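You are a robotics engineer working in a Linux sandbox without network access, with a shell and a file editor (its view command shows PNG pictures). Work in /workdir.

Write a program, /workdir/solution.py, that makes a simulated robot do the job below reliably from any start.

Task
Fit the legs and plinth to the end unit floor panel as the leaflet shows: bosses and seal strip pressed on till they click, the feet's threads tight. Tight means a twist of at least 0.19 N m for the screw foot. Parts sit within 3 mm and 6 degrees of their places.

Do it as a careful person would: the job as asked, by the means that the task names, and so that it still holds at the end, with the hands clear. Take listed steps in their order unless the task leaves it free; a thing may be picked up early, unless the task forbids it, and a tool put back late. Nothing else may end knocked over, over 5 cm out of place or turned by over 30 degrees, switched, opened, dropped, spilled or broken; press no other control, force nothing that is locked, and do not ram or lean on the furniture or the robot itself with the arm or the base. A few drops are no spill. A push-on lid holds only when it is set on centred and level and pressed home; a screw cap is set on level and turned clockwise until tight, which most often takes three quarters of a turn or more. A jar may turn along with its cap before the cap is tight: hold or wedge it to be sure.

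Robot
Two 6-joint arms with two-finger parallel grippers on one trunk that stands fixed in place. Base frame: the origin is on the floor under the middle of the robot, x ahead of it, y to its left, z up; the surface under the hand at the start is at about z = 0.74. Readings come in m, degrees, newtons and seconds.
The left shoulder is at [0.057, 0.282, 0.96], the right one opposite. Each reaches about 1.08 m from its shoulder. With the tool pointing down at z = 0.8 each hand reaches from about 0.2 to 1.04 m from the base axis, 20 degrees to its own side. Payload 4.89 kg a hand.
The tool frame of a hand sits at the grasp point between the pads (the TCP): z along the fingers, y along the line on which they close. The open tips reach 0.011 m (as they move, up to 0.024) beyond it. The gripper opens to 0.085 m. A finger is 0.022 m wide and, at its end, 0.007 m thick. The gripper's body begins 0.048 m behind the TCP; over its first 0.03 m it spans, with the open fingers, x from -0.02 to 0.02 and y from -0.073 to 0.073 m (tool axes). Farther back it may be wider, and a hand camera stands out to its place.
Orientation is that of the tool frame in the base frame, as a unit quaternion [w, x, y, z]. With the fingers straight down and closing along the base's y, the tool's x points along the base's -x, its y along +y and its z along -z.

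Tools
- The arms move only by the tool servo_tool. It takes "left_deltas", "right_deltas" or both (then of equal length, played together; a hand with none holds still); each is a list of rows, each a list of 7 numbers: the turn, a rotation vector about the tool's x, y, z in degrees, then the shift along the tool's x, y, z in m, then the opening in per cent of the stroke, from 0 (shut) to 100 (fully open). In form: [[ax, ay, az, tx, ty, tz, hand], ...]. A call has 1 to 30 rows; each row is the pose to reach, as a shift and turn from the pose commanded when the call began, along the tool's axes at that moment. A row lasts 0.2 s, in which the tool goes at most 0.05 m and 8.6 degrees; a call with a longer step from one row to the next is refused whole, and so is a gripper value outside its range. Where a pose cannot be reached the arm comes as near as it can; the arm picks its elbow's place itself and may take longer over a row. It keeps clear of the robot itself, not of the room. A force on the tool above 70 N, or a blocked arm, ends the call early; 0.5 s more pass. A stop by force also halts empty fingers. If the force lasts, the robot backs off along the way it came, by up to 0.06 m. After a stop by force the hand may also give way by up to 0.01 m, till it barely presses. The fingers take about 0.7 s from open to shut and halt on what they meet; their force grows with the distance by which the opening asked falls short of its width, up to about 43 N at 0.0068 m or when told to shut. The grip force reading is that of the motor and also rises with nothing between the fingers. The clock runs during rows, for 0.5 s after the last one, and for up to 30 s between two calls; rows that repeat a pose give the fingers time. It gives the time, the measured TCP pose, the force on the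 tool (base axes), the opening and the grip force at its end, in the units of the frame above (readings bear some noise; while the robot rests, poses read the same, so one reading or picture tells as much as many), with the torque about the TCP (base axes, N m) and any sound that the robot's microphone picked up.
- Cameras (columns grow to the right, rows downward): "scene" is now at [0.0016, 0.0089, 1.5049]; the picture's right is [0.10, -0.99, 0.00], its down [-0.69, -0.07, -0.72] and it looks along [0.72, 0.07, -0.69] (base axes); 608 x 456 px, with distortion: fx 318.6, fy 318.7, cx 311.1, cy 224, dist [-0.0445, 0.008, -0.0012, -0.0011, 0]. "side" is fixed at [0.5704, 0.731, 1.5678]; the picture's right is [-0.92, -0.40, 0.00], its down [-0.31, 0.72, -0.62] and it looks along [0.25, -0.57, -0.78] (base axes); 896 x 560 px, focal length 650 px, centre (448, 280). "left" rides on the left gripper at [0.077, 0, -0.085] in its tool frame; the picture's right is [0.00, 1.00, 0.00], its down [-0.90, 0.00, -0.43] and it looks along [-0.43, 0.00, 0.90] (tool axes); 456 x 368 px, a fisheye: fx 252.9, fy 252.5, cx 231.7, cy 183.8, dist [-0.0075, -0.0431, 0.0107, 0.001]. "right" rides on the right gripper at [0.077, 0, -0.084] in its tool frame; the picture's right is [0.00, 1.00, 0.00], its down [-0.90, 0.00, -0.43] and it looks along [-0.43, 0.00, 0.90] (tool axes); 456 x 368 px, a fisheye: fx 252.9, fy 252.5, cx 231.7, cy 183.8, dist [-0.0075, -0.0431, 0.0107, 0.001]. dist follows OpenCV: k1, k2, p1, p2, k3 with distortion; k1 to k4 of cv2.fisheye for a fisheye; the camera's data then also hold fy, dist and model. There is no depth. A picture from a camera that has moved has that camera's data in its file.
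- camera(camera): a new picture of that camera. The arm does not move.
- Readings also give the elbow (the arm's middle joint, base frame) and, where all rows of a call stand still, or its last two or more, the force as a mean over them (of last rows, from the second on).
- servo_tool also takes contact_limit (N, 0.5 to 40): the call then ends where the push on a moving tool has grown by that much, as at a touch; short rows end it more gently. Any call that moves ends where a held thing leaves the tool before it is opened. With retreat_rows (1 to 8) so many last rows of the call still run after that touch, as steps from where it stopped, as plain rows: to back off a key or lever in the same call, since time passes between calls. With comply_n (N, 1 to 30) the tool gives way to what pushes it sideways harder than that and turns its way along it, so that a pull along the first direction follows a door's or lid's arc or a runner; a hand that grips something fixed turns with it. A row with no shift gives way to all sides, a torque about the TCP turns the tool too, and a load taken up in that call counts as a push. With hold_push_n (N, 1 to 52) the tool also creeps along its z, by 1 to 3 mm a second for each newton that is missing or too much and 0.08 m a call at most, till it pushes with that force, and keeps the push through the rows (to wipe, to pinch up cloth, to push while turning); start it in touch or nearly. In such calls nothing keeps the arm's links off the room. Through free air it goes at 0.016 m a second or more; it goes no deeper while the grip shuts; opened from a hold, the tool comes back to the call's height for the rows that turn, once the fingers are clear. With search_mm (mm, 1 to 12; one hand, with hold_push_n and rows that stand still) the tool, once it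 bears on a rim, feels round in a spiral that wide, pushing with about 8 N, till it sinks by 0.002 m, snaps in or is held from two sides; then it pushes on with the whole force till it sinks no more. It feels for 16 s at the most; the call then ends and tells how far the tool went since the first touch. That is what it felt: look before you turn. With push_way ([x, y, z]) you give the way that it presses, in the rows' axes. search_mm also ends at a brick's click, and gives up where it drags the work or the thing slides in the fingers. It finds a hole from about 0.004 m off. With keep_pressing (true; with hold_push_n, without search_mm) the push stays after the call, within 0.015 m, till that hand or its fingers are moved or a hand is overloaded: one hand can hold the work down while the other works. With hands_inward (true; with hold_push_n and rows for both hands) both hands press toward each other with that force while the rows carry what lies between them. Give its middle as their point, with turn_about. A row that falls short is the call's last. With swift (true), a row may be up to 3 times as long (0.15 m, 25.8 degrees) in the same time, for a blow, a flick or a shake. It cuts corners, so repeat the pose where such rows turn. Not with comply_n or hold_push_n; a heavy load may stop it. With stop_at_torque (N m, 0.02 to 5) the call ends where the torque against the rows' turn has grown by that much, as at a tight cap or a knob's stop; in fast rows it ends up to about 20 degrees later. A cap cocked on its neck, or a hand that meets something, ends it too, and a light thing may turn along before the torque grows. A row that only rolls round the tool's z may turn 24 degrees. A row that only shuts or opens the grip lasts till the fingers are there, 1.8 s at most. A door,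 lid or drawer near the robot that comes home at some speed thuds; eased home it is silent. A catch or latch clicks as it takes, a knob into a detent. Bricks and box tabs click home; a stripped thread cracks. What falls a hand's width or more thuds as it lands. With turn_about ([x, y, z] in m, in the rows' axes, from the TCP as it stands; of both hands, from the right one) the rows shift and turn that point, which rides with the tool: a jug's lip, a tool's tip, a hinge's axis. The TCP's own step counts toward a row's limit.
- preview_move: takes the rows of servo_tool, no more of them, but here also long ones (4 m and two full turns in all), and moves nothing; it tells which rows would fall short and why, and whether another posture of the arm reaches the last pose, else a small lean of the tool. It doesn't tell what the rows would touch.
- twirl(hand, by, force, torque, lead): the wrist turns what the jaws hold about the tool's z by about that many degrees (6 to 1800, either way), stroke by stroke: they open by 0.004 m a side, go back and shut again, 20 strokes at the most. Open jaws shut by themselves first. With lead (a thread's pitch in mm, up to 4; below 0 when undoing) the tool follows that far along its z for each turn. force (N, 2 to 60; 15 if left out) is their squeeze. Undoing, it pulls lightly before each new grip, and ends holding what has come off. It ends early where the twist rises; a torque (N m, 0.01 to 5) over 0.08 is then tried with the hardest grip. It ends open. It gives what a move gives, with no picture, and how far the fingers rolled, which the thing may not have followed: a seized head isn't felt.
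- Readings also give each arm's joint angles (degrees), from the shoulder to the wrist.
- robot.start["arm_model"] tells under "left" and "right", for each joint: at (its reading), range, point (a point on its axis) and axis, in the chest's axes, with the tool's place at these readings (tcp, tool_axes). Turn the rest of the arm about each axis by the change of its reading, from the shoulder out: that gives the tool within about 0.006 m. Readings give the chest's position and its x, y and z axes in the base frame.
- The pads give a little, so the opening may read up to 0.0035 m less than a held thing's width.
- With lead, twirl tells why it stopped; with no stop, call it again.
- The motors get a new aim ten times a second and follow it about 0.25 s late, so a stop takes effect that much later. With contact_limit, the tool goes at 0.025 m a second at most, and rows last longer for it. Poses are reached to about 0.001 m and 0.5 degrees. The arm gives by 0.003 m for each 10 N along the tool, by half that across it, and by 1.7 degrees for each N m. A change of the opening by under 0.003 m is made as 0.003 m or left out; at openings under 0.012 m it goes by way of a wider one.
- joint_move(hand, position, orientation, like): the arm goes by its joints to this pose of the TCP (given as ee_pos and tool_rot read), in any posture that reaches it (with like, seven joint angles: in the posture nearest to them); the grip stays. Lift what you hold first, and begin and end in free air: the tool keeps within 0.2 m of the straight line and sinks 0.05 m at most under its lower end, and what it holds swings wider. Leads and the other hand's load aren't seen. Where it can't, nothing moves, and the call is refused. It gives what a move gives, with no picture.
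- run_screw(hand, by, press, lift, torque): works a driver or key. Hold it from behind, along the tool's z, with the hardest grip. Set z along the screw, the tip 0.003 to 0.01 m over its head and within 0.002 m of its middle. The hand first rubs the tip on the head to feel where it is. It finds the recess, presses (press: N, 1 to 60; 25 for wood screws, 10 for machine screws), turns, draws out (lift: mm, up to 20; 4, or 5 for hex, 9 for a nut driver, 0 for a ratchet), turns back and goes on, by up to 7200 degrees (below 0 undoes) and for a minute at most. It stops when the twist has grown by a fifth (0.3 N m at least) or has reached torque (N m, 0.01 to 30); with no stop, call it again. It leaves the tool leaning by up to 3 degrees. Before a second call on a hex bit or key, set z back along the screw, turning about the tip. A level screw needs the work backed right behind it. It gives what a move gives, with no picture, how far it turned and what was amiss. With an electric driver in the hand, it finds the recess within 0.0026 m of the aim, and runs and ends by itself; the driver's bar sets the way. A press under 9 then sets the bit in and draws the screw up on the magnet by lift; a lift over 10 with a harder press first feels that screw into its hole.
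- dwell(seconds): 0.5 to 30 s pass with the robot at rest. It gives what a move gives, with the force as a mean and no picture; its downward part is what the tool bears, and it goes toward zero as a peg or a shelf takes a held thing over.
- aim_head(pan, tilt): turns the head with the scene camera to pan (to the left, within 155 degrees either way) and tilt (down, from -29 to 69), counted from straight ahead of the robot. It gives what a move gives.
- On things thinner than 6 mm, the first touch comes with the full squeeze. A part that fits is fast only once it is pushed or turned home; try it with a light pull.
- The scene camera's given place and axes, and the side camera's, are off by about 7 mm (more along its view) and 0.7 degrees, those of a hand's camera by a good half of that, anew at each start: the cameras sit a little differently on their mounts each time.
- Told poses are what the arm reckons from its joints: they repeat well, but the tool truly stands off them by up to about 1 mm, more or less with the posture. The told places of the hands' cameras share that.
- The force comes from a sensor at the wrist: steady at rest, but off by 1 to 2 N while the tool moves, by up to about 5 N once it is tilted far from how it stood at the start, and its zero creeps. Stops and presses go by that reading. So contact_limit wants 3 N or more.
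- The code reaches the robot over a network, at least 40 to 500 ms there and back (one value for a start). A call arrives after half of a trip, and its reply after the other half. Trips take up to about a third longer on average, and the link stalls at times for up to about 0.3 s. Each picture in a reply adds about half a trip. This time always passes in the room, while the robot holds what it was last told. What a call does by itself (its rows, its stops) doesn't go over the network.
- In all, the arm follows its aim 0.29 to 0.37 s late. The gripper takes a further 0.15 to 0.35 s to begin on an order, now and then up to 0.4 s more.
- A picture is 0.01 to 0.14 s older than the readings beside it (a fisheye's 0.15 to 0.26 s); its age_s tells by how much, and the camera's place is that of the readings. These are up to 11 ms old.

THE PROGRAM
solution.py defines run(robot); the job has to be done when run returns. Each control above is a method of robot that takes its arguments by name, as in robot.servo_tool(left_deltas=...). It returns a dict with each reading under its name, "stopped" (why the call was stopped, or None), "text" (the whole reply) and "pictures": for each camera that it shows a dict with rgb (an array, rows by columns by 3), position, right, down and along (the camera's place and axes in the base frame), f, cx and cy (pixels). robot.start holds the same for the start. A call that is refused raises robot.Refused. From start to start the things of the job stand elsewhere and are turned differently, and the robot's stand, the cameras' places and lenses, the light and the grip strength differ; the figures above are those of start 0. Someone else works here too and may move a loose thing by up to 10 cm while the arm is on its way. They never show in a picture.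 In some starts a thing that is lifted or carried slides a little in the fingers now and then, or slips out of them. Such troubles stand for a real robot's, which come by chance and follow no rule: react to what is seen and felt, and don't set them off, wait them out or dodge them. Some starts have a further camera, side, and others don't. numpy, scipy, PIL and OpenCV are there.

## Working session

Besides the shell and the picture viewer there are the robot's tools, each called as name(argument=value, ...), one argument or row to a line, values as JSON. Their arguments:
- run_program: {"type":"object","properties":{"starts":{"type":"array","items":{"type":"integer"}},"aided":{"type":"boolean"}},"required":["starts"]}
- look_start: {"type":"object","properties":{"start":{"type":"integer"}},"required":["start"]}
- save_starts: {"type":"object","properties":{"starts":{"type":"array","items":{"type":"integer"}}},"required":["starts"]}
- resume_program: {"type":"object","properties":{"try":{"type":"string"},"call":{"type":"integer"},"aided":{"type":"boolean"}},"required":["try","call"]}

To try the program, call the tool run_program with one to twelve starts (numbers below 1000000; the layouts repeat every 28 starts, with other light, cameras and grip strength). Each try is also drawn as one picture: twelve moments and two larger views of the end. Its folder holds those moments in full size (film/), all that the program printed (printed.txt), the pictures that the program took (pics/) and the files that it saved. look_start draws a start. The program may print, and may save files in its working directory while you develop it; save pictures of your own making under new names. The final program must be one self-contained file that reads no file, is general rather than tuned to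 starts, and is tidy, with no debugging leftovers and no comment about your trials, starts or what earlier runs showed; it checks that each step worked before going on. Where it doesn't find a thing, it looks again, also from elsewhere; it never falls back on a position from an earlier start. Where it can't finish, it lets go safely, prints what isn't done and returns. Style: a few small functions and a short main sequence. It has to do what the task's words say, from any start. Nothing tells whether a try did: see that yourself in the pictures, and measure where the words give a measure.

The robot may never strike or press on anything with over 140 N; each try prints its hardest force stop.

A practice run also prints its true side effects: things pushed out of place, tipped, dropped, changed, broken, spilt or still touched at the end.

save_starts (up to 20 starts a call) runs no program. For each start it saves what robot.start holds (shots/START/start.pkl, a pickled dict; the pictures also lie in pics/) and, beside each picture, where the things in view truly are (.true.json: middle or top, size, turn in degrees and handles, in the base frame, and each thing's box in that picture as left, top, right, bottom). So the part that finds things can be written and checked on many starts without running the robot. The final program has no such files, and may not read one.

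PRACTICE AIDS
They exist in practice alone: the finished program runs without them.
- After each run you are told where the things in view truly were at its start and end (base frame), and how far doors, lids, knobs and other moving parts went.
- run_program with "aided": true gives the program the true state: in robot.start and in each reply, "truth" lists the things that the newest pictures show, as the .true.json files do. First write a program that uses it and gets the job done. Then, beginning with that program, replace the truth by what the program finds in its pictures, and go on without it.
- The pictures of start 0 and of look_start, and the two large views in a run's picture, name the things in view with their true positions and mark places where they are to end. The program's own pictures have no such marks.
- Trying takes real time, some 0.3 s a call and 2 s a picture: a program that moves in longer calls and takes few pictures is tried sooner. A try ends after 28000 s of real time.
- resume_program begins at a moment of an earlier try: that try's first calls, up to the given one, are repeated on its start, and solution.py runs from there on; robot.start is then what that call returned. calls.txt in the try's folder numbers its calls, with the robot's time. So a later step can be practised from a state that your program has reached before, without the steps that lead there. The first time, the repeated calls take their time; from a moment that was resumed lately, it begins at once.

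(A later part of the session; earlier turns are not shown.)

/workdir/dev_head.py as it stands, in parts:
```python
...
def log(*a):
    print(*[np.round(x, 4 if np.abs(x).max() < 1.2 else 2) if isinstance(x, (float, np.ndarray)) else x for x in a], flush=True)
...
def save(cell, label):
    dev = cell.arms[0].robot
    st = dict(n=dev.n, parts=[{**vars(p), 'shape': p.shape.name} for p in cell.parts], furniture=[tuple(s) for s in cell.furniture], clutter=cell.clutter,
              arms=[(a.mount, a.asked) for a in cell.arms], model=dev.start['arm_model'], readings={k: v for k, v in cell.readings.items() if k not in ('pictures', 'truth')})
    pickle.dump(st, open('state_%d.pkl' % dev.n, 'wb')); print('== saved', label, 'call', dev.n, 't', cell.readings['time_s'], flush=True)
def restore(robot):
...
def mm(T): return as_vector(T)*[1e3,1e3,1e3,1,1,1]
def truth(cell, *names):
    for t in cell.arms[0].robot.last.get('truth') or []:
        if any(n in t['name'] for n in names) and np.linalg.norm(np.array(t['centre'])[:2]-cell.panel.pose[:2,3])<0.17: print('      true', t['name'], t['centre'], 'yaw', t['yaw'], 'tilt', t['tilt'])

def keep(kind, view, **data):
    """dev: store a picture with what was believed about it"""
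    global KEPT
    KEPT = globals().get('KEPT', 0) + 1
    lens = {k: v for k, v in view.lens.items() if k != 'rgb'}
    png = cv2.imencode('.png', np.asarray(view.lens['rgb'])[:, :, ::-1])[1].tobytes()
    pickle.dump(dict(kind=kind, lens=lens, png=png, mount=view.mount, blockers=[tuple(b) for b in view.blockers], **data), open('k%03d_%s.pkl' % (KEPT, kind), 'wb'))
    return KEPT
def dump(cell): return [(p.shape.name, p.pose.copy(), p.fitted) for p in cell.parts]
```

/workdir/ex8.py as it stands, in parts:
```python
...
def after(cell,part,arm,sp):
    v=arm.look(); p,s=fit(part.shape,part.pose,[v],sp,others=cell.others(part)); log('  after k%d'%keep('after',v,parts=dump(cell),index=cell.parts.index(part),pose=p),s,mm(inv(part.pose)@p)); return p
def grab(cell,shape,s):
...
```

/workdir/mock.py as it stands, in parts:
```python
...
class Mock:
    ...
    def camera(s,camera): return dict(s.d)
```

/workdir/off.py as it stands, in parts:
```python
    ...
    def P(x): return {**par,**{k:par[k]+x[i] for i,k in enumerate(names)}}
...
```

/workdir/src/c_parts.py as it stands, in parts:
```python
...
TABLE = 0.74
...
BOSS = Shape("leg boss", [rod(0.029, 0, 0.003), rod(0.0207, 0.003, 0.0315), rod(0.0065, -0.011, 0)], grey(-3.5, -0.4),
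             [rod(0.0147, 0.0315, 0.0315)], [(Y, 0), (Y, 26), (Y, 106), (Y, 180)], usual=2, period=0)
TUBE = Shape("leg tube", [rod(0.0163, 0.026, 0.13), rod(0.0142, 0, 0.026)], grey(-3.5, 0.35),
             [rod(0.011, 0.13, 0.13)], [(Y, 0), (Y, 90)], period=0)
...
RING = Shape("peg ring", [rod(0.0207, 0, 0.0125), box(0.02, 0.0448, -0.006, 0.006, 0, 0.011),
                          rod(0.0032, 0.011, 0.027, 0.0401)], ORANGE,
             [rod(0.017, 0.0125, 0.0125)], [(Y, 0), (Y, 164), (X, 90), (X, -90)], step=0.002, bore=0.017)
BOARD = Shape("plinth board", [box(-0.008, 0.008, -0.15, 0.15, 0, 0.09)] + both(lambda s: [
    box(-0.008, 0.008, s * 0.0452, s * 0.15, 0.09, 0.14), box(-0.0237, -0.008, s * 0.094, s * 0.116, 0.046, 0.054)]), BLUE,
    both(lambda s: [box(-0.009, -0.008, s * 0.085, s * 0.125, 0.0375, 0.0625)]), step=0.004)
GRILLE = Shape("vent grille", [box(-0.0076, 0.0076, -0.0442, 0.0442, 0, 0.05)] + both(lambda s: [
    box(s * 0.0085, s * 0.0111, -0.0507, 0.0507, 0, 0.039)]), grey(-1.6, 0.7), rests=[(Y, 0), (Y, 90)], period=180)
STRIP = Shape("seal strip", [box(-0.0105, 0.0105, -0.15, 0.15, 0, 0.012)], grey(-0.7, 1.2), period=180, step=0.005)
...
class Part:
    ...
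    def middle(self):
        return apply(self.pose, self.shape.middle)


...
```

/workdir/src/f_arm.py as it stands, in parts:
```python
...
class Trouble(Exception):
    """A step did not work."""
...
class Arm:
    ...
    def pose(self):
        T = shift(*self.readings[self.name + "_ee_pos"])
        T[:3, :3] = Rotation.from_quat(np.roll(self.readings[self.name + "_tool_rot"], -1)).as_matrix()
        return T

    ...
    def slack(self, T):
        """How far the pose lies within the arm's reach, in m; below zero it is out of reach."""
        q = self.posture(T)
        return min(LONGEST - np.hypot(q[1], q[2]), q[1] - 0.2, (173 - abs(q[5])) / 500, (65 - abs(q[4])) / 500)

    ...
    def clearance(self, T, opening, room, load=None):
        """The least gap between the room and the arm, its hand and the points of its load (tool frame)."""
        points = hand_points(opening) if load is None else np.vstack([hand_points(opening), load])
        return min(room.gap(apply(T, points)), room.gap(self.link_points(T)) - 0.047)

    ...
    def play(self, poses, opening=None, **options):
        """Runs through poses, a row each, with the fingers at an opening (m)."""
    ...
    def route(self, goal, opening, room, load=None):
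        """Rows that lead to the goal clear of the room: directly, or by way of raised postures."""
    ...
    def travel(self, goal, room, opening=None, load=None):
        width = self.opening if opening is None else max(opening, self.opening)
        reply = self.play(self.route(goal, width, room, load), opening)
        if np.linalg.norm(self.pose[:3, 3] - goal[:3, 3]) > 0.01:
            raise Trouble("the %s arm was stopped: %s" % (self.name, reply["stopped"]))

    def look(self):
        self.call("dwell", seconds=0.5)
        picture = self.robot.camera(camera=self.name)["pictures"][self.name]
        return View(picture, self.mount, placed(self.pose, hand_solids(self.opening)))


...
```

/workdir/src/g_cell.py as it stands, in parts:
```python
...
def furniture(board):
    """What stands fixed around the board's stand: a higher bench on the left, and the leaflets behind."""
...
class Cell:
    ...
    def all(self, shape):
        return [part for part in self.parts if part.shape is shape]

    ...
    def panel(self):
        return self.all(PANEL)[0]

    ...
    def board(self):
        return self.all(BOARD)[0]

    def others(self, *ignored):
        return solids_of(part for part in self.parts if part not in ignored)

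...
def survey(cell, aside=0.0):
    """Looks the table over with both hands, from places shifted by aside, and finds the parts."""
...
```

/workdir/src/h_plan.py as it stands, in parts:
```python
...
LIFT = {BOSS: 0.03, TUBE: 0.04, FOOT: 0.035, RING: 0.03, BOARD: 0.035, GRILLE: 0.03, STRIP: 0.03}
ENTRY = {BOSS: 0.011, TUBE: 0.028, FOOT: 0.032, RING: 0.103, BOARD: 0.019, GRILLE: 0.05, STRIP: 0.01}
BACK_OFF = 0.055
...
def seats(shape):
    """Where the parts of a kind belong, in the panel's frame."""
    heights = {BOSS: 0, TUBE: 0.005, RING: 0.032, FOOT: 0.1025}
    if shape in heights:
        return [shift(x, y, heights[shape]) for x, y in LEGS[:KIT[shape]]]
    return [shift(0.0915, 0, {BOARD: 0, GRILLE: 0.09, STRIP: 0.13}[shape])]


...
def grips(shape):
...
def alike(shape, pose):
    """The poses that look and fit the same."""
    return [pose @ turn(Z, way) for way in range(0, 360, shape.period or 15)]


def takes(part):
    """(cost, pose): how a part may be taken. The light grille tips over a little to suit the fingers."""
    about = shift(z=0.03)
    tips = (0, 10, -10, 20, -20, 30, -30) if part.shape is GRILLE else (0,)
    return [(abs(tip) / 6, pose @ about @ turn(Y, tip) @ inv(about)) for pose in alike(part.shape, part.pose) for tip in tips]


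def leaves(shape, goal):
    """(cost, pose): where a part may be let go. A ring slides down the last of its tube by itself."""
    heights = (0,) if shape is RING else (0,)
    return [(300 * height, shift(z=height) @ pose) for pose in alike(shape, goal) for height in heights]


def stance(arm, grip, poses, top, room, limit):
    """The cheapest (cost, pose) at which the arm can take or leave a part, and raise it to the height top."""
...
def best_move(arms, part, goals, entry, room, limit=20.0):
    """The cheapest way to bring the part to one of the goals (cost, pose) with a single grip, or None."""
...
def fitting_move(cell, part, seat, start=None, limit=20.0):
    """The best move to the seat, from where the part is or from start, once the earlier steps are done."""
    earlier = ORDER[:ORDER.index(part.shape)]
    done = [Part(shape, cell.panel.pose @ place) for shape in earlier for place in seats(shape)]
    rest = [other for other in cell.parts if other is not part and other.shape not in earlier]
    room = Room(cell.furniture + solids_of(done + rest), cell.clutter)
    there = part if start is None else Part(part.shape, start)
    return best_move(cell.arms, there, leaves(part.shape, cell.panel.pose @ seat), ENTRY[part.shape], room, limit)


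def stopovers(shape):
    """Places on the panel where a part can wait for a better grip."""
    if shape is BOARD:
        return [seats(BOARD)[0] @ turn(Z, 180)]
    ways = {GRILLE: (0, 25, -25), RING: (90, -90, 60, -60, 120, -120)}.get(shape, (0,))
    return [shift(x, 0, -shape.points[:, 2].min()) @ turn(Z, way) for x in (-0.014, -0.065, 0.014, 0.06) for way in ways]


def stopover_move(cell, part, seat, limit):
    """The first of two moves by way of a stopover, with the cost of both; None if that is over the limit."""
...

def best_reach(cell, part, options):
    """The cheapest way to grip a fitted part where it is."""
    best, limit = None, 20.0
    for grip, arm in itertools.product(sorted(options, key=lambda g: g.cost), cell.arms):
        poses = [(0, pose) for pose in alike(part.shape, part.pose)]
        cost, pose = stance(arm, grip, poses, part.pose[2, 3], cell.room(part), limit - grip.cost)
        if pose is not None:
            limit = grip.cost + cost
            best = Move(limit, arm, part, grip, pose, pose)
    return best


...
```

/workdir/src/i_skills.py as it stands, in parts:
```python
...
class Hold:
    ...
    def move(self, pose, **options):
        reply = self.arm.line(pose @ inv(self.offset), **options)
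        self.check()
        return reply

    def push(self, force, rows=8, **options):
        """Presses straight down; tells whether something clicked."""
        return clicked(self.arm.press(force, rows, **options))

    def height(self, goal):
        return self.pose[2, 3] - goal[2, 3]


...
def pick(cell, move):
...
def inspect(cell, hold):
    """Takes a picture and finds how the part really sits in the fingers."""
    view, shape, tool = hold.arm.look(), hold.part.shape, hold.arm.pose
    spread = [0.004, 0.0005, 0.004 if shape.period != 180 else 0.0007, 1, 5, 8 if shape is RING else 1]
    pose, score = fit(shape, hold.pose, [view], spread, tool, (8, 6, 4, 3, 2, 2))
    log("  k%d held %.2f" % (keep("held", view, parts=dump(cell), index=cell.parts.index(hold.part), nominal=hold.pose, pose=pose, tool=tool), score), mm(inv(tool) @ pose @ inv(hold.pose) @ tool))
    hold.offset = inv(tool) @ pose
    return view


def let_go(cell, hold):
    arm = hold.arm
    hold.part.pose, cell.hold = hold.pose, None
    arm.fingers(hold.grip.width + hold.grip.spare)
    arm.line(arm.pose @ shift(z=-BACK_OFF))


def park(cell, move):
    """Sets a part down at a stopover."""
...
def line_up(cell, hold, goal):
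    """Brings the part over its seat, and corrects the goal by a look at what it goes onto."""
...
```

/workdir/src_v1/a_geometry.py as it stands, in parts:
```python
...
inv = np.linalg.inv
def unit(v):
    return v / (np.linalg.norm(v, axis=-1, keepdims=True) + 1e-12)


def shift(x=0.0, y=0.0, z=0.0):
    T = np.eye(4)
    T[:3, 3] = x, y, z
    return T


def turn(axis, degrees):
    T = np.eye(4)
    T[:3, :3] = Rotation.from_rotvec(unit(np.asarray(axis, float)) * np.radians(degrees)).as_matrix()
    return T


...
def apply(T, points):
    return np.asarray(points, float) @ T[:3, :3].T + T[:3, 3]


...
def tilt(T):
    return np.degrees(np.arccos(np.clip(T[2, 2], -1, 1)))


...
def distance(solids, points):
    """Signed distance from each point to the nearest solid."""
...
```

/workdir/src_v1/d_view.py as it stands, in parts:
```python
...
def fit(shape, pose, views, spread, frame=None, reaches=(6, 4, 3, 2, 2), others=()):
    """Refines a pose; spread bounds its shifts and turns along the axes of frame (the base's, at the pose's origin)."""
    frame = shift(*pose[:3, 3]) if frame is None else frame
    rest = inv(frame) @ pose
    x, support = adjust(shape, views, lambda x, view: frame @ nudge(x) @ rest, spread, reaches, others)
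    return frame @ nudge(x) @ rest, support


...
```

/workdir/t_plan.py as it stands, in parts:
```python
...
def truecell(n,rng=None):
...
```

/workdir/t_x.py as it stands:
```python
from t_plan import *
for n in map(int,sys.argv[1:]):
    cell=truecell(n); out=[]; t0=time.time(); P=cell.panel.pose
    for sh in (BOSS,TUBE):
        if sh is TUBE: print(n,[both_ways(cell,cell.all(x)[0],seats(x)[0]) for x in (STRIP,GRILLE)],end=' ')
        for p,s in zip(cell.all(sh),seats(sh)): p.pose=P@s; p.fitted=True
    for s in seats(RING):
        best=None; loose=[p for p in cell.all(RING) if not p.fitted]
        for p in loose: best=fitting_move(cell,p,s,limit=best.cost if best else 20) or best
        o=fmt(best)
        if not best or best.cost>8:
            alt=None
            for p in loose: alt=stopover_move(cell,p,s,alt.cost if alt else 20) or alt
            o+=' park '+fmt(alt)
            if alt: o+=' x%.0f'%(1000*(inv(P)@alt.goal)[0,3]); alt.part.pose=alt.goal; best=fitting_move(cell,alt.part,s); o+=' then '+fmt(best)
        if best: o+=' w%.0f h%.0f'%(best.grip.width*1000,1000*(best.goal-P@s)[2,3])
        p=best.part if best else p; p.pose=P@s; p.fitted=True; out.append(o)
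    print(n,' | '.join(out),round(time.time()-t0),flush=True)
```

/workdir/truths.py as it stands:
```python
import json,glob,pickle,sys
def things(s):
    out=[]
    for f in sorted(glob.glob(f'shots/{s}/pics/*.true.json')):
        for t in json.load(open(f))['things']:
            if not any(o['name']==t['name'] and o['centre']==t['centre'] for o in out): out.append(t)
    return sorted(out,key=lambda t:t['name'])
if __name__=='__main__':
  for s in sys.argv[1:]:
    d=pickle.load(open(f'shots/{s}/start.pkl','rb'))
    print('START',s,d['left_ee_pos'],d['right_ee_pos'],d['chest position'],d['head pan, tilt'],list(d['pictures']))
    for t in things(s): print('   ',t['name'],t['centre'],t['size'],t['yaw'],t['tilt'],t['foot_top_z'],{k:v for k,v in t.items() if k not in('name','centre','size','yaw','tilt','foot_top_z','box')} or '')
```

View /workdir/start0/pics/000_side.png

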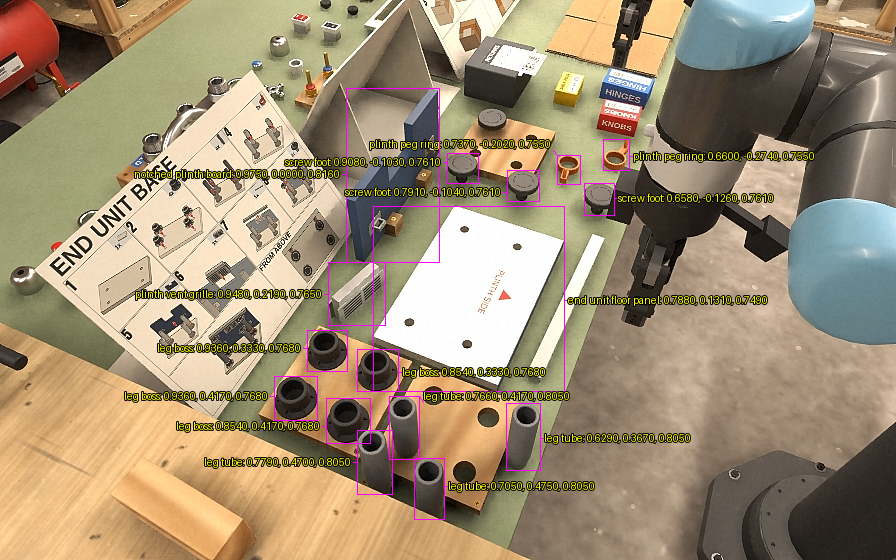

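View /workdir/v/leaf0.png

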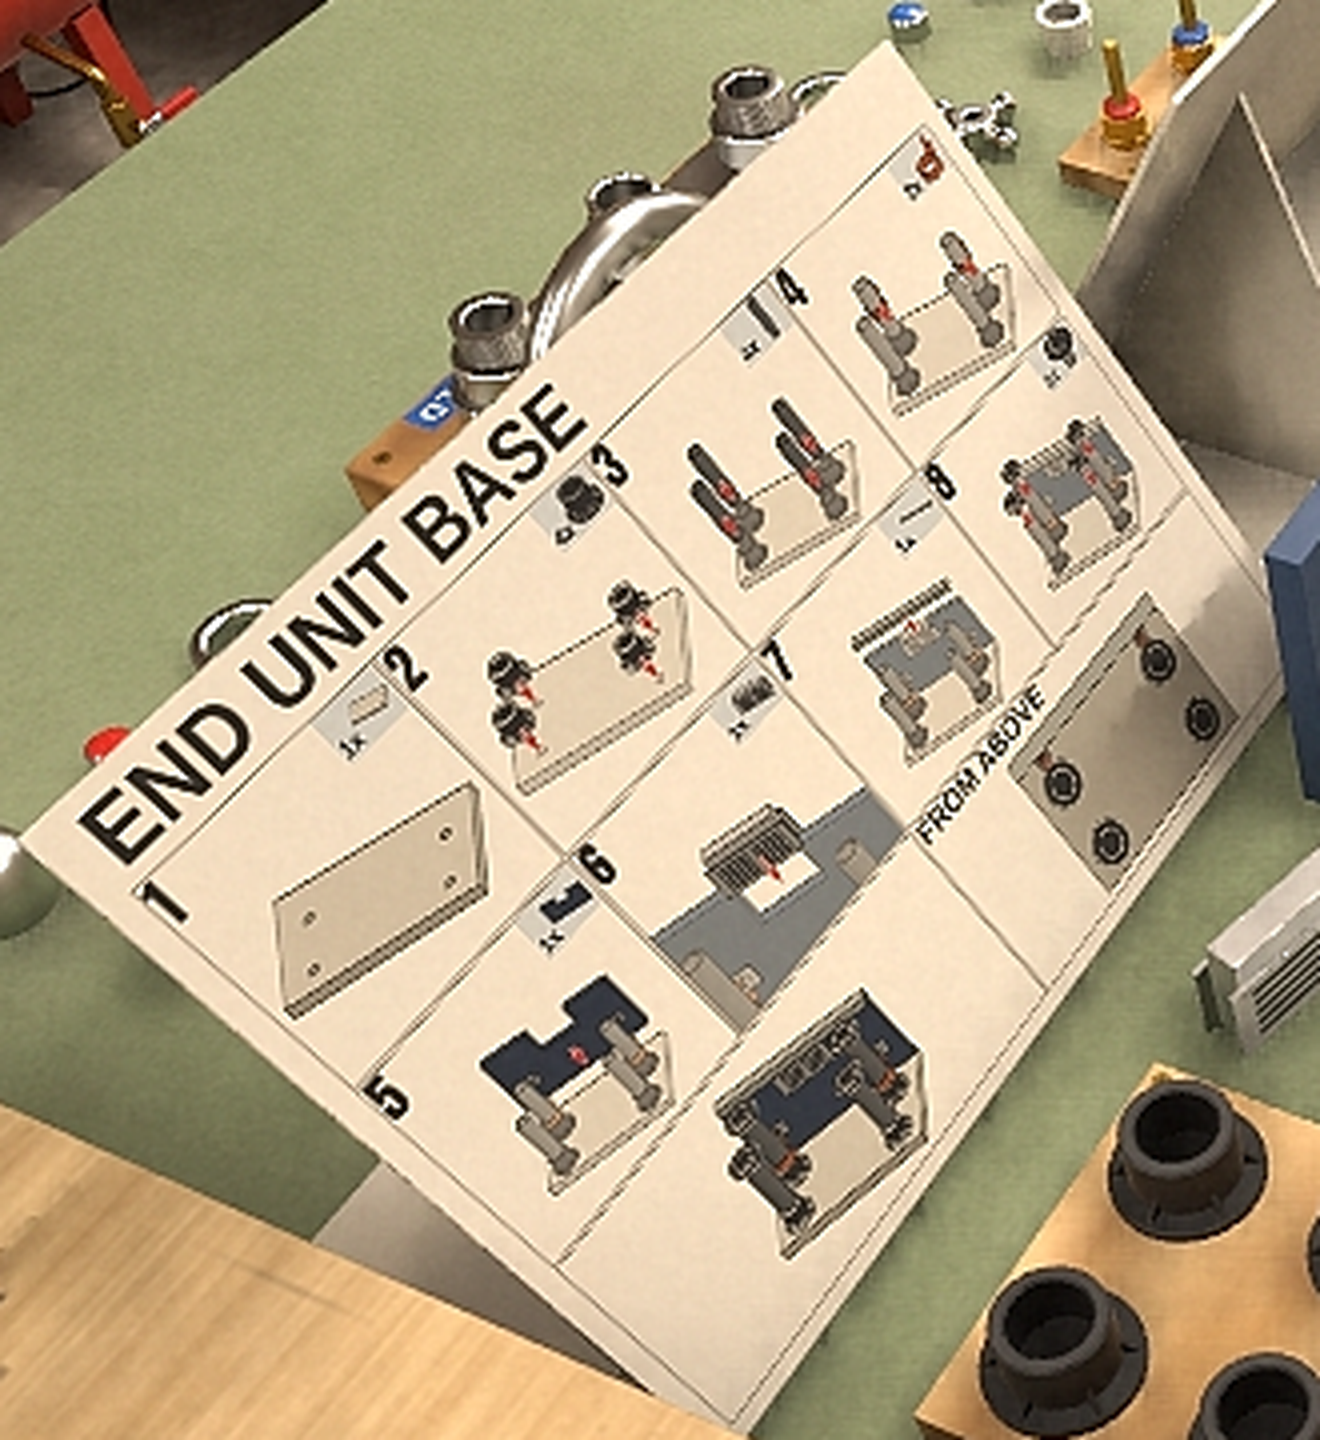

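```bash
cd /workdir; grep -E "touch|push|search|held|reach|width" runs/007_start2/printed.txt | cut -c1-200 | head -90; tail -5 runs/014_start2/calls.txt; cat runs/014_start2/calls.txt | sed -n 140,150p | cut -c1-200
```

```text
  width 0.042 off [ 0.1201 -0.2623  0.503 ] [-0.4 -0.9  0.8]
  held 0.6365 [-0.4413  0.0647  0.3875 -0.074  -0.2816  0.0102]
   touch [ 0.48   -0.089   1.1762] F [-0.6  0.1  1.7] w 0.042
    #39 105s servo_tool {'hold_push_n': 30, 'push_way': [0.34, -0.0, 0.94]}  left joints allow a turn about the tool's z of: [170.0, -170.0] / heard: snap
   push [0.3005 0.0241 0.1194] F [-7.2  7.1 30.6] w 0.042
  width 0.042 off [ 0.3754  0.1476 -0.3588] [-0.1  0.   0.4]
  held 0.6824 [-0.4988  0.0054  0.1165 -0.0346 -1.1876 -0.0001]
   touch [ 0.99 -0.17  1.6 ] F [-0.7  0.3  1. ] w 0.042
    #53 133s servo_tool {'hold_push_n': 30, 'push_way': [-0.01, 0.0, 1.0]}  left joints allow a turn about the tool's z of: [170.0, -170.0] / heard: snap
   push [ 0.6125 -0.0981  0.2074] F [-7.2  5.3 30.4] w 0.042
  width 0.042 off [ 0.2538 -0.0977  0.1747] [0.1 0.  0.2]
  held 0.6995 [-0.28  0.03 -0.05 -0.11 -1.28 -0.  ]
   touch [ 0.94 -0.74  1.69] F [-0.2  0.2  1.6] w 0.042
    #67 158s servo_tool {'hold_push_n': 30, 'push_way': [-0.01, -0.0, 1.0]}  left joints allow a turn about the tool's z of: [170.0, -170.0] / heard: snap
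   push [ 0.7698 -0.4919 -0.3097] F [-10.    4.2  30.4] w 0.042
  width 0.0403 off [-0.1109  0.0662  0.2275] [0.2 0.  0.4]
  held 0.7158 [ 0.0006  0.2718  0.4854 -0.1907 -1.0188  0.0013]
   touch [ 0.35 -0.41  1.26] F [0.3 0.2 1. ] w 0.0403
    #81 185s servo_tool {'hold_push_n': 30, 'push_way': [-0.01, 0.0, 1.0]}  left joints allow a turn about the tool's z of: [140.0, -200.0] / heard: snap
   push [ 0.4459 -0.5188 -0.1354] F [-9.1  1.9 29.7] w 0.0403
  width 0.0329 off [ 0.2096 -0.3158 -0.0946] [0.6 0.4 0.7]
  held 0.8464 [-0.85 -0.1   1.86 -0.25 -0.14  0.  ]
   touch [ 0.2399 -0.3895  0.8825] F [-0.2  0.3  0.4] w 0.0329
    #96 221s servo_tool {'hold_push_n': 15, 'push_way': [0.0, 0.01, 1.0]}  right joints allow a turn about the tool's z of: [180.0, -170.0]
   push [ 0.6887 -0.1564  0.6846] F [-1.8 -0.1 14.3] w 0.0329
  width 0.0329 off [-0.0577 -0.2525  0.1057] [ 0.1 -0.2  0.7]
  held 0.8339 [-1.34  0.38  2.12 -0.   -0.03  0.  ]
   touch [-0.082   0.7405  0.5018] F [1.2 0.9 0.9] w 0.0329
    #110 248s servo_tool {'hold_push_n': 15, 'push_way': [-0.0, -0.0, 1.0]}  right joints allow a turn about the tool's z of: [180.0, -170.0]
   push [0.0524 0.5919 0.2995] F [-0.1  0.3 13.5] w 0.0329
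  width 0.0329 off [-0.1137  0.2964 -0.1769] [0.3 0.1 0.4]
  held 0.8099 [-0.47  0.5   1.23  0.48  0.14  0.  ]
   touch [ 0.43 -0.    1.3 ] F [0.2 0.1 0.9] w 0.0329
    #125 280s servo_tool {'hold_push_n': 15, 'push_way': [0.01, -0.0, 1.0]}  left joints allow a turn about the tool's z of: [170.0, -170.0]
   push [ 0.98 -0.23  1.2 ] F [-1.   0.6 14.5] w 0.0329
  width 0.0329 off [-0.452  -0.4059  0.7266] [ 0.  -0.2  0.5]
  held 0.8187 [-0.9109  0.0467  0.9512  0.1255  0.2966  0.0009]
   touch [ 0.56 -0.45  1.78] F [0.3 0.2 1. ] w 0.0329
    #139 310s servo_tool {'hold_push_n': 15, 'push_way': [0.01, -0.0, 1.0]}  left joints allow a turn about the tool's z of: [170.0, -170.0]
   push [ 1.48 -0.57  1.59] F [-0.9  1.2 15.4] w 0.0329
237 540.7 s servo_tool
238 542.5 s servo_tool
239 543.8 s dwell
240 544.1 s camera
241 546.5 s servo_tool
140 312.0 s servo_tool
141 313.8 s servo_tool
142 314.1 s camera
143 324.8 s servo_tool
144 326.2 s dwell
145 326.5 s camera
146 327.9 s servo_tool
147 330.6 s servo_tool
148 332.4 s servo_tool
149 334.1 s servo_tool
150 339.0 s servo_tool
```

```bash
cd /workdir; cp -r src src_v2
python3 - <<'E'
import re
p='src/f_arm.py'; s=open(p).read()
s=s.replace('''        width = self.opening if opening is None else max(opening, self.opening)
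        reply = self.play(self.route(goal, width, room, load), opening)
        if np.linalg.norm(self.pose[:3, 3] - goal[:3, 3]) > 0.01:
            raise Trouble("the %s arm was stopped: %s" % (self.name, reply["stopped"]))
''','''        for _ in range(2):
            width = self.opening if opening is None else max(opening, self.opening)
            stopped = self.play(self.route(goal, width, room, load), opening)["stopped"]
            if load is not None or "left the tool" not in (stopped or ""):
                break
        if np.linalg.norm(self.pose[:3, 3] - goal[:3, 3]) > 0.01:
            raise Trouble("the %s arm was stopped: %s" % (self.name, stopped))
''')
open(p,'w').write(s)
p='src/h_plan.py'; s=open(p).read()
s=s.replace("RING: 0.103,","RING: 0.101,").replace("BOARD: 0.019,","BOARD: 0.017,").replace("shift(0.0915, 0, {BOARD","shift(0.0902, 0, {BOARD")
open(p,'w').write(s)
p='src/i_skills.py'; s=open(p).read()
s=s.replace('''    spread = [0.004, 0.0005, 0.004 if shape.period != 180 else 0.0007, 1, 5, 8 if shape is RING else 1]
''','''    spread = [0.004, 0.0005, 0.0001, 1, 5, 1]
''')
open(p,'w').write(s)
E
cat > ex9.py <<'E'
def where(hold,goal,t): log('  ',t,(hold.pose[:3,3]-goal[:3,3])*1000,'F',hold.arm.force,'T',np.array(hold.arm.readings[hold.arm.name+'_torque']),'w',hold.arm.opening)
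def best(cell,shape,seat):
    m=None
    for p in [p for p in cell.all(shape) if not p.fitted]: m=fitting_move(cell,p,seat,limit=m.cost if m else 20) or m
    return m
def after(cell,part,arm,sp):
    v=arm.look(); p,s=fit(part.shape,part.pose,[v],sp,others=cell.others(part)); log('  after k%d'%keep('after',v,parts=dump(cell),index=cell.parts.index(part),pose=p),s,mm(inv(part.pose)@p)); return p
def grab(cell,shape,s):
    for k in range(3):
        try:
            m=best(cell,shape,s); return m,pick(cell,m)
        except Trouble as t:
            log('TROUBLE',str(t)); cell.hold=None; survey(cell)
def enter(cell,hold,goal,limit=5):
    entry=ENTRY[hold.part.shape]; u=unit(hold.arm.pose[:3,0]*[1,1,0]); v=np.cross(Z,u)
    pts=sorted(itertools.product(range(-3,4),range(-2,3)),key=lambda p:np.hypot(p[0],1.4*p[1]))
    for a,b in pts[:15]:
        aim=shift(*0.001*(a*u+b*v))@goal
        hold.move(shift(z=entry+0.003)@aim)
        hold.move(shift(z=-0.003)@aim,contact_limit=limit); where(hold,goal,'probe %d %d'%(a,b))
        if hold.height(goal)<entry-0.005: return aim
        hold.push(5,3); where(hold,goal,'  pushed'); log('   tcp-centre',hold.arm.pose[:3,3]-hold.pose[:3,3])
        hold.move(shift(z=0.003)@hold.pose)
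    raise Trouble('no entry')
def run(robot):
    cell,resumed=restore(robot); P=cell.panel.pose
    if STEP==0:
        for t in cell.all(TUBE): t.pose=shift(z=0.002)@t.pose
        cell.board.pose=shift(.983,-.1495,.746); cell.furniture=furniture(cell.board.pose)
        g=cell.all(GRILLE)[0]
        park(cell,stopover_move(cell,g,seats(GRILLE)[0],20))
        save(cell,'parked')
    for s in seats(RING) if STEP<=1 else ():
        m,hold=grab(cell,RING,s); arm=hold.arm; goal=line_up(cell,hold,P@s); where(hold,goal,'above')
        enter(cell,hold,goal); truth(cell,'ring')
        let_go(cell,hold); m.part.pose=P@s; m.part.fitted=True
        after(cell,m.part,arm,[.001,.001,.003,1,1,8]); truth(cell,'ring')
    if STEP<=1: save(cell,'rings')
    if STEP<=2:
        s=seats(BOARD)[0]; m,hold=grab(cell,BOARD,s); arm=hold.arm; goal=line_up(cell,hold,P@s); where(hold,goal,'above')
        hold.move(shift(z=-0.004)@goal,contact_limit=7); where(hold,goal,'down')
        if abs(hold.height(goal))>0.004: return
        let_go(cell,hold); m.part.pose=P@s; m.part.fitted=True
        m.part.pose=after(cell,m.part,arm,[.002,.002,.002,1,1,1]); truth(cell,'ring','board')
        save(cell,'board')
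    if STEP<=3:
        s=seats(GRILLE)[0]; m,hold=grab(cell,GRILLE,s); arm=hold.arm; goal=line_up(cell,hold,m.goal); where(hold,goal,'above')
        enter(cell,hold,goal)
        hold.push(8); where(hold,goal,'push')
        let_go(cell,hold); m.part.pose=P@s; m.part.fitted=True
        after(cell,m.part,arm,[.002,.002,.002,1,1,1]); truth(cell,'grille','board')
        save(cell,'grille')
    s=seats(STRIP)[0]; m,hold=grab(cell,STRIP,s); arm=hold.arm; goal=line_up(cell,hold,m.goal); where(hold,goal,'above')
    save(cell,'strip above')
    hold.move(shift(z=-0.003)@goal,contact_limit=5); where(hold,goal,'down'); arm.look()
    for f in (10,20,30):
        c=hold.push(f); where(hold,goal,'push %d'%f)
        if c: break
    let_go(cell,hold); m.part.pose=P@s; m.part.fitted=True
    after(cell,m.part,arm,[.002,.002,.002,1,1,1]); truth(cell,'strip','board'); arm.robot.camera(camera='side')
    save(cell,'strip')
STEP=0
E
./build.sh ex9.py runs/007_start2/state_142.pkl
```

```text
(no output)
```

resume_program(
  try="007_start2",
  call=142,
  aided=true,
)

```text
start 2: the program crashed; ended at 483 s after 74 calls; force stops 0; side effects: none; picture: runs/015_start2/film.png
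truly, at the start (base frame, m): end unit floor panel middle [0.8, -0.05, 0.749], turned -90.0 degrees; leg tube middle [0.756, 0.322, 0.805], turned 170.0 degrees; leg tube middle [0.887, 0.33, 0.805], turned -22.0 degrees; leg tube middle [0.631, 0.221, 0.805], turned 46.0 degrees; leg tube middle [0.745, 0.13, 0.805], turned -175.0 degrees; plinth peg ring middle [0.655, -0.253, 0.755], turned 61.0 degrees; plinth peg ring middle [0.719, -0.435, 0.755], turned 92.0 degrees; notched plinth board middle [0.975, -0.15, 0.816], turned -90.0 degrees; plinth vent grille middle [0.969, 0.069, 0.765], turned -110.0 degrees; leg boss middle [0.854, 0.267, 0.768], turned -90.0 degrees; screw foot middle [0.965, -0.407, 0.761], turned 86.0 degrees; leg boss middle [0.854, 0.183, 0.768], turned -90.0 degrees; screw foot middle [0.814, -0.454, 0.761], turned -128.0 degrees; leg boss middle [0.936, 0.267, 0.768], turned -90.0 degrees; screw foot middle [0.906, -0.313, 0.761], turned -90.0 degrees; leg boss middle [0.936, 0.183, 0.768], turned -90.0 degrees
truly, at the end (base frame, m): end unit floor panel middle [0.8, -0.05, 0.749], turned -90.0 degrees; leg tube middle [0.833, 0.055, 0.828], turned 80.0 degrees; leg tube middle [0.739, 0.054, 0.828], turned -127.0 degrees; leg tube middle [0.834, -0.156, 0.828], turned 16.0 degrees; leg tube middle [0.738, -0.155, 0.828], turned 171.0 degrees; plinth peg ring middle [0.655, -0.253, 0.755], turned 61.0 degrees; plinth peg ring middle [0.845, 0.055, 0.806], turned -90.0 degrees; notched plinth board middle [0.975, -0.15, 0.816], turned -90.0 degrees; plinth vent grille middle [0.735, -0.051, 0.783], turned -115.0 degrees; leg boss middle [0.739, 0.055, 0.769], turned -150.0 degrees; screw foot middle [0.965, -0.407, 0.761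], turned 86.0 degrees; leg boss middle [0.834, 0.055, 0.769], turned -105.0 degrees; screw foot middle [0.814, -0.454, 0.761], turned -128.0 degrees; leg boss middle [0.738, -0.155, 0.769], turned -120.0 degrees; screw foot middle [0.906, -0.313, 0.761], turned -90.0 degrees; leg boss middle [0.833, -0.155, 0.769], turned -120.0 degrees
147 333s servo_tool {'contact_limit': 8}  
  width 0.0223 off [ 0.27 -1.25 -2.09] [-0.1  0.   3.5]
  k2 held 0.63 [-0.68 -1.27  0.01 -0.82  1.27  0.24]
    #154 346s servo_tool {'contact_limit': 4} stopped in row 1 (left hand): TOUCH 
  parked at -0.8986 [0.3 0.4 0.2]
== saved parked call 156 t 349.3
k3 reach peg ring right cost 3.9 score 0.00 moved [-0.3869 -0.17    0.0003 -0.     -0.     -0.7628] at [ 0.7332 -0.4336  0.7398]
TROUBLE the peg ring is not where it was
panel still there? 0.70 [ 0.4395  0.0239 -0.0453 -0.0077  0.0062  0.0796]
  still there? plinth board 0.50
  still there? screw foot 0.83
  still there? screw foot 0.73
  still there? screw foot 0.73
  still there? screw foot 0.69
  still there? peg ring 0.62
  still there? peg ring 0.00
  still there? seal strip 0.83
  still there? vent grille 0.72
  found True []
  found True [('peg ring', np.float64(0.51), [0.726, -0.368, 0.74], 0)]
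  found True []
  found False []
  found False []
  found False []
k4 reach peg ring right cost 6.5 score 0.60 moved [-1.57  0.17 -0.1  -0.   -0.   -0.28] at [ 0.7246 -0.3677  0.7399]
    #203 453s servo_tool {'contact_limit': 8}  
  width 0.0655 off [ 0.218  -0.859  -0.2797] [-0.4  0.9  0.3]
  k5 held 0.75 [-1.23 -0.28  0.04  0.18  2.35 -0.97]
  assembly 0.81 [ 0.9415  0.3659  0.1092  0.053  -0.0092  0.2125]
   above [ -0.3   -0.14 107.24] F [ 0.6 -0.2  0. ] T [0.02 0.06 0.08] w 0.0655
    #212 477s servo_tool {'contact_limit': 5} stopped in row 7 (right hand): TOUCH 
   probe 0 0 [-0.2899  0.1291  0.1134] F [ 0.8 -0.1  0.7] T [0.   0.08 0.1 ] w 0.0655
      true plinth peg ring [0.845, 0.056, 0.806] yaw -90.0 tilt 2
  after k6 0.7554 [-0.15 -0.12 -1.76  0.4   0.05  1.76]
      true plinth peg ring [0.845, 0.055, 0.806] yaw -90.0 tilt 0
Traceback (most recent call last):
  File "solution.py", line 1282, in run
    m,hold=grab(cell,RING,s); arm=hold.arm; goal=line_up(cell,hold,P@s); where(hold,goal,'above')
           ~~~~^^^^^^^^^^^^^
  File "solution.py", line 1259, in grab
    m=best(cell,shape,s); return m,pick(cell,m)
                                   ~~~~^^^^^^^^
  File "solution.py", line 1132, in pick
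    arm, part, grip = move.arm, move.part, move.grip
                      ^^^^^^^^
AttributeError: 'NoneType' object has no attribute 'arm'
```

```bash
cd /workdir; python3 - <<'E'
p='src/h_plan.py'; s=open(p).read()
a=s.index('def stopovers(shape):'); b=s.index('def best_reach(')
s=s[:a]+'''def stopovers(cell, part):
    """Poses in which a part can wait for a better grip: on the panel, or turned where it lies."""
    shape, panel = part.shape, cell.panel.pose
    if shape is BOARD:
        return [panel @ seats(BOARD)[0] @ turn(Z, 180)]
    ways = {GRILLE: (0, 25, -25), RING: (90, -90, 60, -60, 120, -120)}.get(shape, (0,))
    spots = [panel @ shift(x, 0, -shape.points[:, 2].min()) @ turn(Z, way) for x in (-0.014, -0.065, 0.014, 0.06) for way in ways]
    if shape in (RING, GRILLE):
        here = shift(*part.middle[:2], TABLE)
        spots += [here @ turn(Z, way) @ shift(*-shape.middle[:2]) for way in range(0, shape.period, 30)]
    room = cell.room(part)
    return [spot for spot in spots if distance(room.solids, apply(shift(z=0.005) @ spot, shape.points)).min() > 0.004]


def stopover_move(cell, part, seat, limit):
    """The first of two moves by way of a stopover, with the cost of both; None if that is over the limit."""
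    best, room = None, cell.room(part)
    for spot in stopovers(cell, part):
        crowding = room.crowding(apply(spot, part.shape.points)) if spot[2, 3] < TABLE + 0.01 else 0
        second = fitting_move(cell, part, seat, spot, limit - crowding)
        goals = [(crowding, pose) for pose in alike(part.shape, spot)]
        first = second and best_move(cell.arms, part, goals, 0.02, room, limit - second.cost)
        if first:
            limit = first.cost + second.cost
            best = first._replace(cost=limit)
    return best
'''
s=s.replace('''def leaves(shape, goal):
    """(cost, pose): where a part may be let go. A ring slides down the last of its tube by itself."""
    heights = (0,) if shape is RING else (0,)
    return [(300 * height, shift(z=height) @ pose) for pose in alike(shape, goal) for height in heights]


''','')
s=s.replace('''    return best_move(cell.arms, there, leaves(part.shape, cell.panel.pose @ seat), ENTRY[part.shape], room, limit)
''','''    goals = [(0, pose) for pose in alike(part.shape, cell.panel.pose @ seat)]
    return best_move(cell.arms, there, goals, ENTRY[part.shape], room, limit)
''')
open(p,'w').write(s)
E
export OMP_NUM_THREADS=1; (python3 t_x.py 1 2 7 12 15 > /tmp/a.txt & python3 t_x.py 17 23 26 27 22 > /tmp/b.txt; wait); cat /tmp/a.txt /tmp/b.txt
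```

```text
1 ['strip l-20:1.2', 'grille l-20:4.3'] 1 r45:4.5 w66 h0 | XXX park r0:4.4 x-49 then r45:3.9 w66 h0 24
2 ['strip r-20:1.3', 'grille XXX park l0:4.4 tip20 x-65 then r-20:0.8'] 2 r45:3.9 w66 h0 | XXX park r0:4.2 x-148 then r40:3.6 w66 h0 24
7 ['strip XXX park l0:4.9 tip0 x-14 then l0:2.4', 'grille l-20:1.0'] 7 r40:4.1 w66 h0 | XXX park r40:10.9 x60 then l45:5.3 w66 h0 13
12 ['strip l-10:0.9', 'grille XXX park l-10:0.6 tip0 x-65 then l-10:0.4'] 12 XXX park r0:4.8 x-122 then l45:4.1 w66 h0 | XXX park r0:4.9 x-53 then r40:4.4 w66 h0 39
15 ['strip r-20:1.3', 'grille XXX park l-20:3.5 tip10 x-65 then r-20:1.0'] 15 r40:4.0 w66 h0 | XXX park r0:4.6 x-55 then l45:4.0 w66 h0 20
17 ['strip l-20:1.5', 'grille XXX park l-20:3.3 tip10 x-65 then l-20:1.1'] 17 l45:3.9 w66 h0 | XXX park r0:4.1 x-83 then r40:3.6 w66 h0 22
23 ['strip l-20:1.2', 'grille XXX park r-10:6.0 tip20 x-65 then l-20:0.8'] 23 XXX park r0:4.4 x-80 then l45:3.9 w66 h0 | XXX park r0:5.0 x57 then r45:3.8 w66 h0 41
26 ['strip l-20:1.3', 'grille l-30:1.8'] 26 l45:3.9 w66 h0 | XXX park l0:4.6 x-91 then r40:3.8 w66 h0 23
27 ['strip l-20:1.2', 'grille XXX park l-10:1.0 tip0 x-65 then l-20:0.7'] 27 r40:3.9 w66 h0 | XXX park r0:4.1 x-95 then r40:3.6 w66 h0 20
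22 ['strip XXX park l0:4.3 tip0 x-14 then l0:2.4', 'grille XXX park XXX'] 22 r45:3.8 w66 h0 | r45:3.8 w66 h0 13
```

```bash
cd /workdir; ls shots/22/pics; python3 truths.py 22 | cut -c1-160; cat > /tmp/d.py <<'E'
import sys; sys.path.insert(0,'/workdir')
from t_plan import *
cell=truecell(22); P=cell.panel.pose
for p,s in zip(cell.all(BOSS),seats(BOSS)): p.pose=P@s; p.fitted=True
g=cell.all(GRILLE)[0]; room=cell.room(g)
for arm in cell.arms:
  for grip in grips(GRILLE):
    res=[]
    for c,pose in takes(g):
        tool=pose@grip.pose; stops=[tool,shift(z=0.03)@tool,tool@shift(z=-BACK_OFF)]
        res.append((round(1000*min(arm.slack(T) for T in stops)),round(1000*min(arm.clearance(T,0.044,room) for T in stops))))
    print(arm.name,round(tilt(grip.pose)-180),res)
E
python3 /tmp/d.py
```

```text
000_left.json
000_left.png
000_left.true.json
000_right.json
000_right.png
000_right.true.json
000_scene.json
000_scene.png
000_scene.true.json
000_side.json
000_side.png
000_side.true.json
START 22 [0.5802, 0.2238, 1.0561] [0.5185, -0.2123, 1.0364] [-0.0001, -0.0001, 0.96] [2.9, 42.7] ['scene', 'right', 'left', 'side']
    end unit floor panel [0.835, 0.077, 0.749] [0.3, 0.199, 0.018] 89.0 0 [0.74, 0.758] 
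    leg boss [0.854, 0.367, 0.768] [0.058, 0.058, 0.043] -90.0 0 [0.747, 0.79] 
    leg boss [0.854, 0.283, 0.768] [0.058, 0.058, 0.043] -90.0 0 [0.747, 0.79] 
    leg boss [0.936, 0.367, 0.768] [0.058, 0.058, 0.043] -90.0 0 [0.747, 0.79] 
    leg boss [0.936, 0.283, 0.768] [0.058, 0.058, 0.043] -90.0 0 [0.747, 0.79] 
    leg tube [0.786, 0.42, 0.805] [0.033, 0.033, 0.13] -8.0 0 [0.74, 0.87] 
    leg tube [0.684, 0.283, 0.805] [0.033, 0.033, 0.13] -90.0 0 [0.74, 0.87] 
    leg tube [0.627, 0.388, 0.805] [0.033, 0.033, 0.13] 154.0 0 [0.74, 0.87] 
    leg tube [0.625, 0.309, 0.805] [0.033, 0.033, 0.13] -70.0 0 [0.74, 0.87] 
    notched plinth board [0.975, -0.05, 0.816] [0.3, 0.032, 0.14] -90.0 0 [0.746, 0.886] 
    plinth peg ring [0.666, -0.169, 0.755] [0.042, 0.066, 0.031] -90.0 0 [0.74, 0.771] 
    plinth peg ring [0.68, -0.246, 0.755] [0.042, 0.066, 0.031] -93.0 0 [0.74, 0.771] 
    plinth vent grille [0.97, 0.169, 0.765] [0.102, 0.022, 0.05] 91.0 0 [0.74, 0.79] 
    screw foot [0.858, -0.13, 0.761] [0.056, 0.055, 0.042] -32.0 0 [0.74, 0.782] 
    screw foot [0.824, -0.37, 0.761] [0.056, 0.055, 0.042] -35.0 0 [0.74, 0.782] 
    screw foot [0.906, -0.213, 0.761] [0.056, 0.055, 0.042] -90.0 0 [0.74, 0.782] 
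left 0 [(-32, 6), (15, 0), (-87, 9), (54, -9), (-143, 9), (87, -13), (-197, 4), (-32, -6), (-87, -8), (15, 0), (-143, -1), (54, -9), (-197, 4), (87, -13)]
left -10 [(-18, 6), (26, -2), (-73, 10), (65, -10), (-128, 15), (98, -14), (-182, 5), (-49, -5), (-103, -8), (0, 2), (-158, -6), (39, -7), (-211, 4), (72, -11)]
left -10 [(-49, -7), (0, -2), (-103, -5), (39, -7), (-158, -6), (72, -11), (-211, 4), (-18, -3), (-73, -3), (26, -2), (-128, 4), (65, -10), (-182, 5), (98, -14)]
left -20 [(-7, 5), (35, -2), (-59, 10), (73, -9), (-113, 15), (92, -13), (-166, 5), (-67, -6), (-119, -8), (-17, -1), (-171, -7), (22, -4), (-222, -1), (53, -12)]
left -20 [(-67, -7), (-17, -4), (-119, -7), (22, -4), (-171, -7), (53, -12), (-222, -1), (-7, 5), (-59, 10), (35, -2), (-113, 15), (73, -9), (-166, 5), (92, -13)]
left -30 [(2, 3), (41, -4), (-47, 10), (69, -10), (-98, 15), (68, -13), (-148, 5), (-86, -7), (-134, -8), (-40, -8), (-183, -30), (1, -7), (-230, -37), (30, -7)]
left -30 [(-86, -7), (-40, -8), (-134, -8), (1, -7), (-183, -30), (30, -7), (-230, -37), (2, 3), (-47, 10), (41, -4), (-98, 15), (69, -10), (-148, 5), (68, -13)]
left -40 [(8, 2), (43, -2), (-35, 9), (47, -8), (-82, 15), (45, -30), (-128, 5), (-106, -7), (-149, -8), (-64, -8), (-193, -44), (-25, -8), (-236, -74), (5, -7)]
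left -40 [(-106, -8), (-64, -8), (-149, -8), (-25, -8), (-193, -44), (5, -7), (-236, -74), (8, 2), (-35, 9), (43, -2), (-82, 15), (47, -8), (-128, 5), (45, -30)]
left -50 [(12, -11), (29, -10), (-27, -3), (26, -24), (-68, 3), (24, -53), (-108, 4), (-126, -25), (-164, -27), (-90, -15), (-202, -30), (-57, -8), (-239, -66), (-27, -8)]
left -50 [(-126, -25), (-90, -15), (-164, -27), (-57, -8), (-202, -30), (-27, -8), (-239, -66), (12, -11), (-27, -3), (29, -10), (-68, 3), (26, -24), (-108, 4), (24, -53)]
left -60 [(-148, -45), (-119, -26), (-179, -46), (-91, -8), (-209, -28), (-67, -8), (-239, -42), (11, -35), (-21, -36), (9, -27), (-55, -32), (6, -50), (-89, -30), (3, -77)]
right 0 [(-172, 6), (-131, 0), (-221, 9), (-97, -9), (-271, -6), (-69, -13), (-320, -28), (-172, -6), (-221, -8), (-131, 0), (-271, -6), (-97, -9), (-320, -28), (-69, -13)]
right -10 [(-203, 6), (-156, -2), (-251, 10), (-122, -10), (-300, 5), (-92, -14), (-348, -1), (-146, -5), (-193, -8), (-109, 2), (-242, -6), (-75, -7), (-291, -34), (-48, -11)]
right -10 [(-146, -7), (-109, -2), (-193, -5), (-75, -7), (-242, -6), (-48, -11), (-291, -34), (-203, -3), (-251, -3), (-156, -2), (-300, 4), (-122, -10), (-348, -1), (-92, -14)]
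right -20 [(-234, 5), (-189, -2), (-280, 10), (-149, -9), (-327, 15), (-120, -13), (-372, 5), (-124, -6), (-165, -8), (-89, -1), (-212, -7), (-58, -4), (-260, -36), (-32, -12)]
right -20 [(-124, -7), (-89, -4), (-165, -7), (-58, -4), (-212, -7), (-32, -12), (-260, -36), (-234, 5), (-280, 10), (-189, -2), (-327, 15), (-149, -9), (-372, 5), (-120, -13)]
right -30 [(-265, 3), (-224, -4), (-308, 10), (-185, -10), (-351, 15), (-151, -13), (-394, 5), (-105, -7), (-140, -8), (-73, -8), (-183, -30), (-46, -7), (-228, -39), (-24, -7)]
right -30 [(-105, -7), (-73, -8), (-140, -8), (-46, -7), (-183, -30), (-24, -7), (-228, -39), (-265, 3), (-308, 10), (-224, -4), (-351, 15), (-185, -10), (-394, 5), (-151, -13)]
right -40 [(-296, 2), (-259, -2), (-335, 9), (-224, -8), (-373, 15), (-193, -12), (-411, 5), (-90, -7), (-120, -8), (-63, -8), (-154, -44), (-41, -8), (-195, -74), (-23, -7)]
right -40 [(-90, -8), (-63, -8), (-120, -8), (-41, -8), (-154, -44), (-23, -7), (-195, -74), (-296, 2), (-335, 9), (-259, -2), (-373, 15), (-224, -8), (-411, 5), (-193, -12)]
right -50 [(-327, 1), (-295, -5), (-360, 7), (-266, -10), (-393, 13), (-239, -13), (-425, 5), (-81, -25), (-104, -27), (-60, -15), (-130, -30), (-43, -8), (-162, -66), (-31, -8)]
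right -50 [(-81, -25), (-60, -15), (-104, -27), (-43, -8), (-130, -30), (-31, -8), (-162, -66), (-327, 1), (-360, 7), (-295, -5), (-393, 13), (-266, -10), (-425, 5), (-239, -13)]
right -60 [(-79, -45), (-65, -26), (-94, -46), (-55, -8), (-112, -28), (-48, -17), (-132, -42), (-357, 0), (-383, 3), (-333, -4), (-409, 7), (-310, -9), (-435, -4), (-290, -12)]
```

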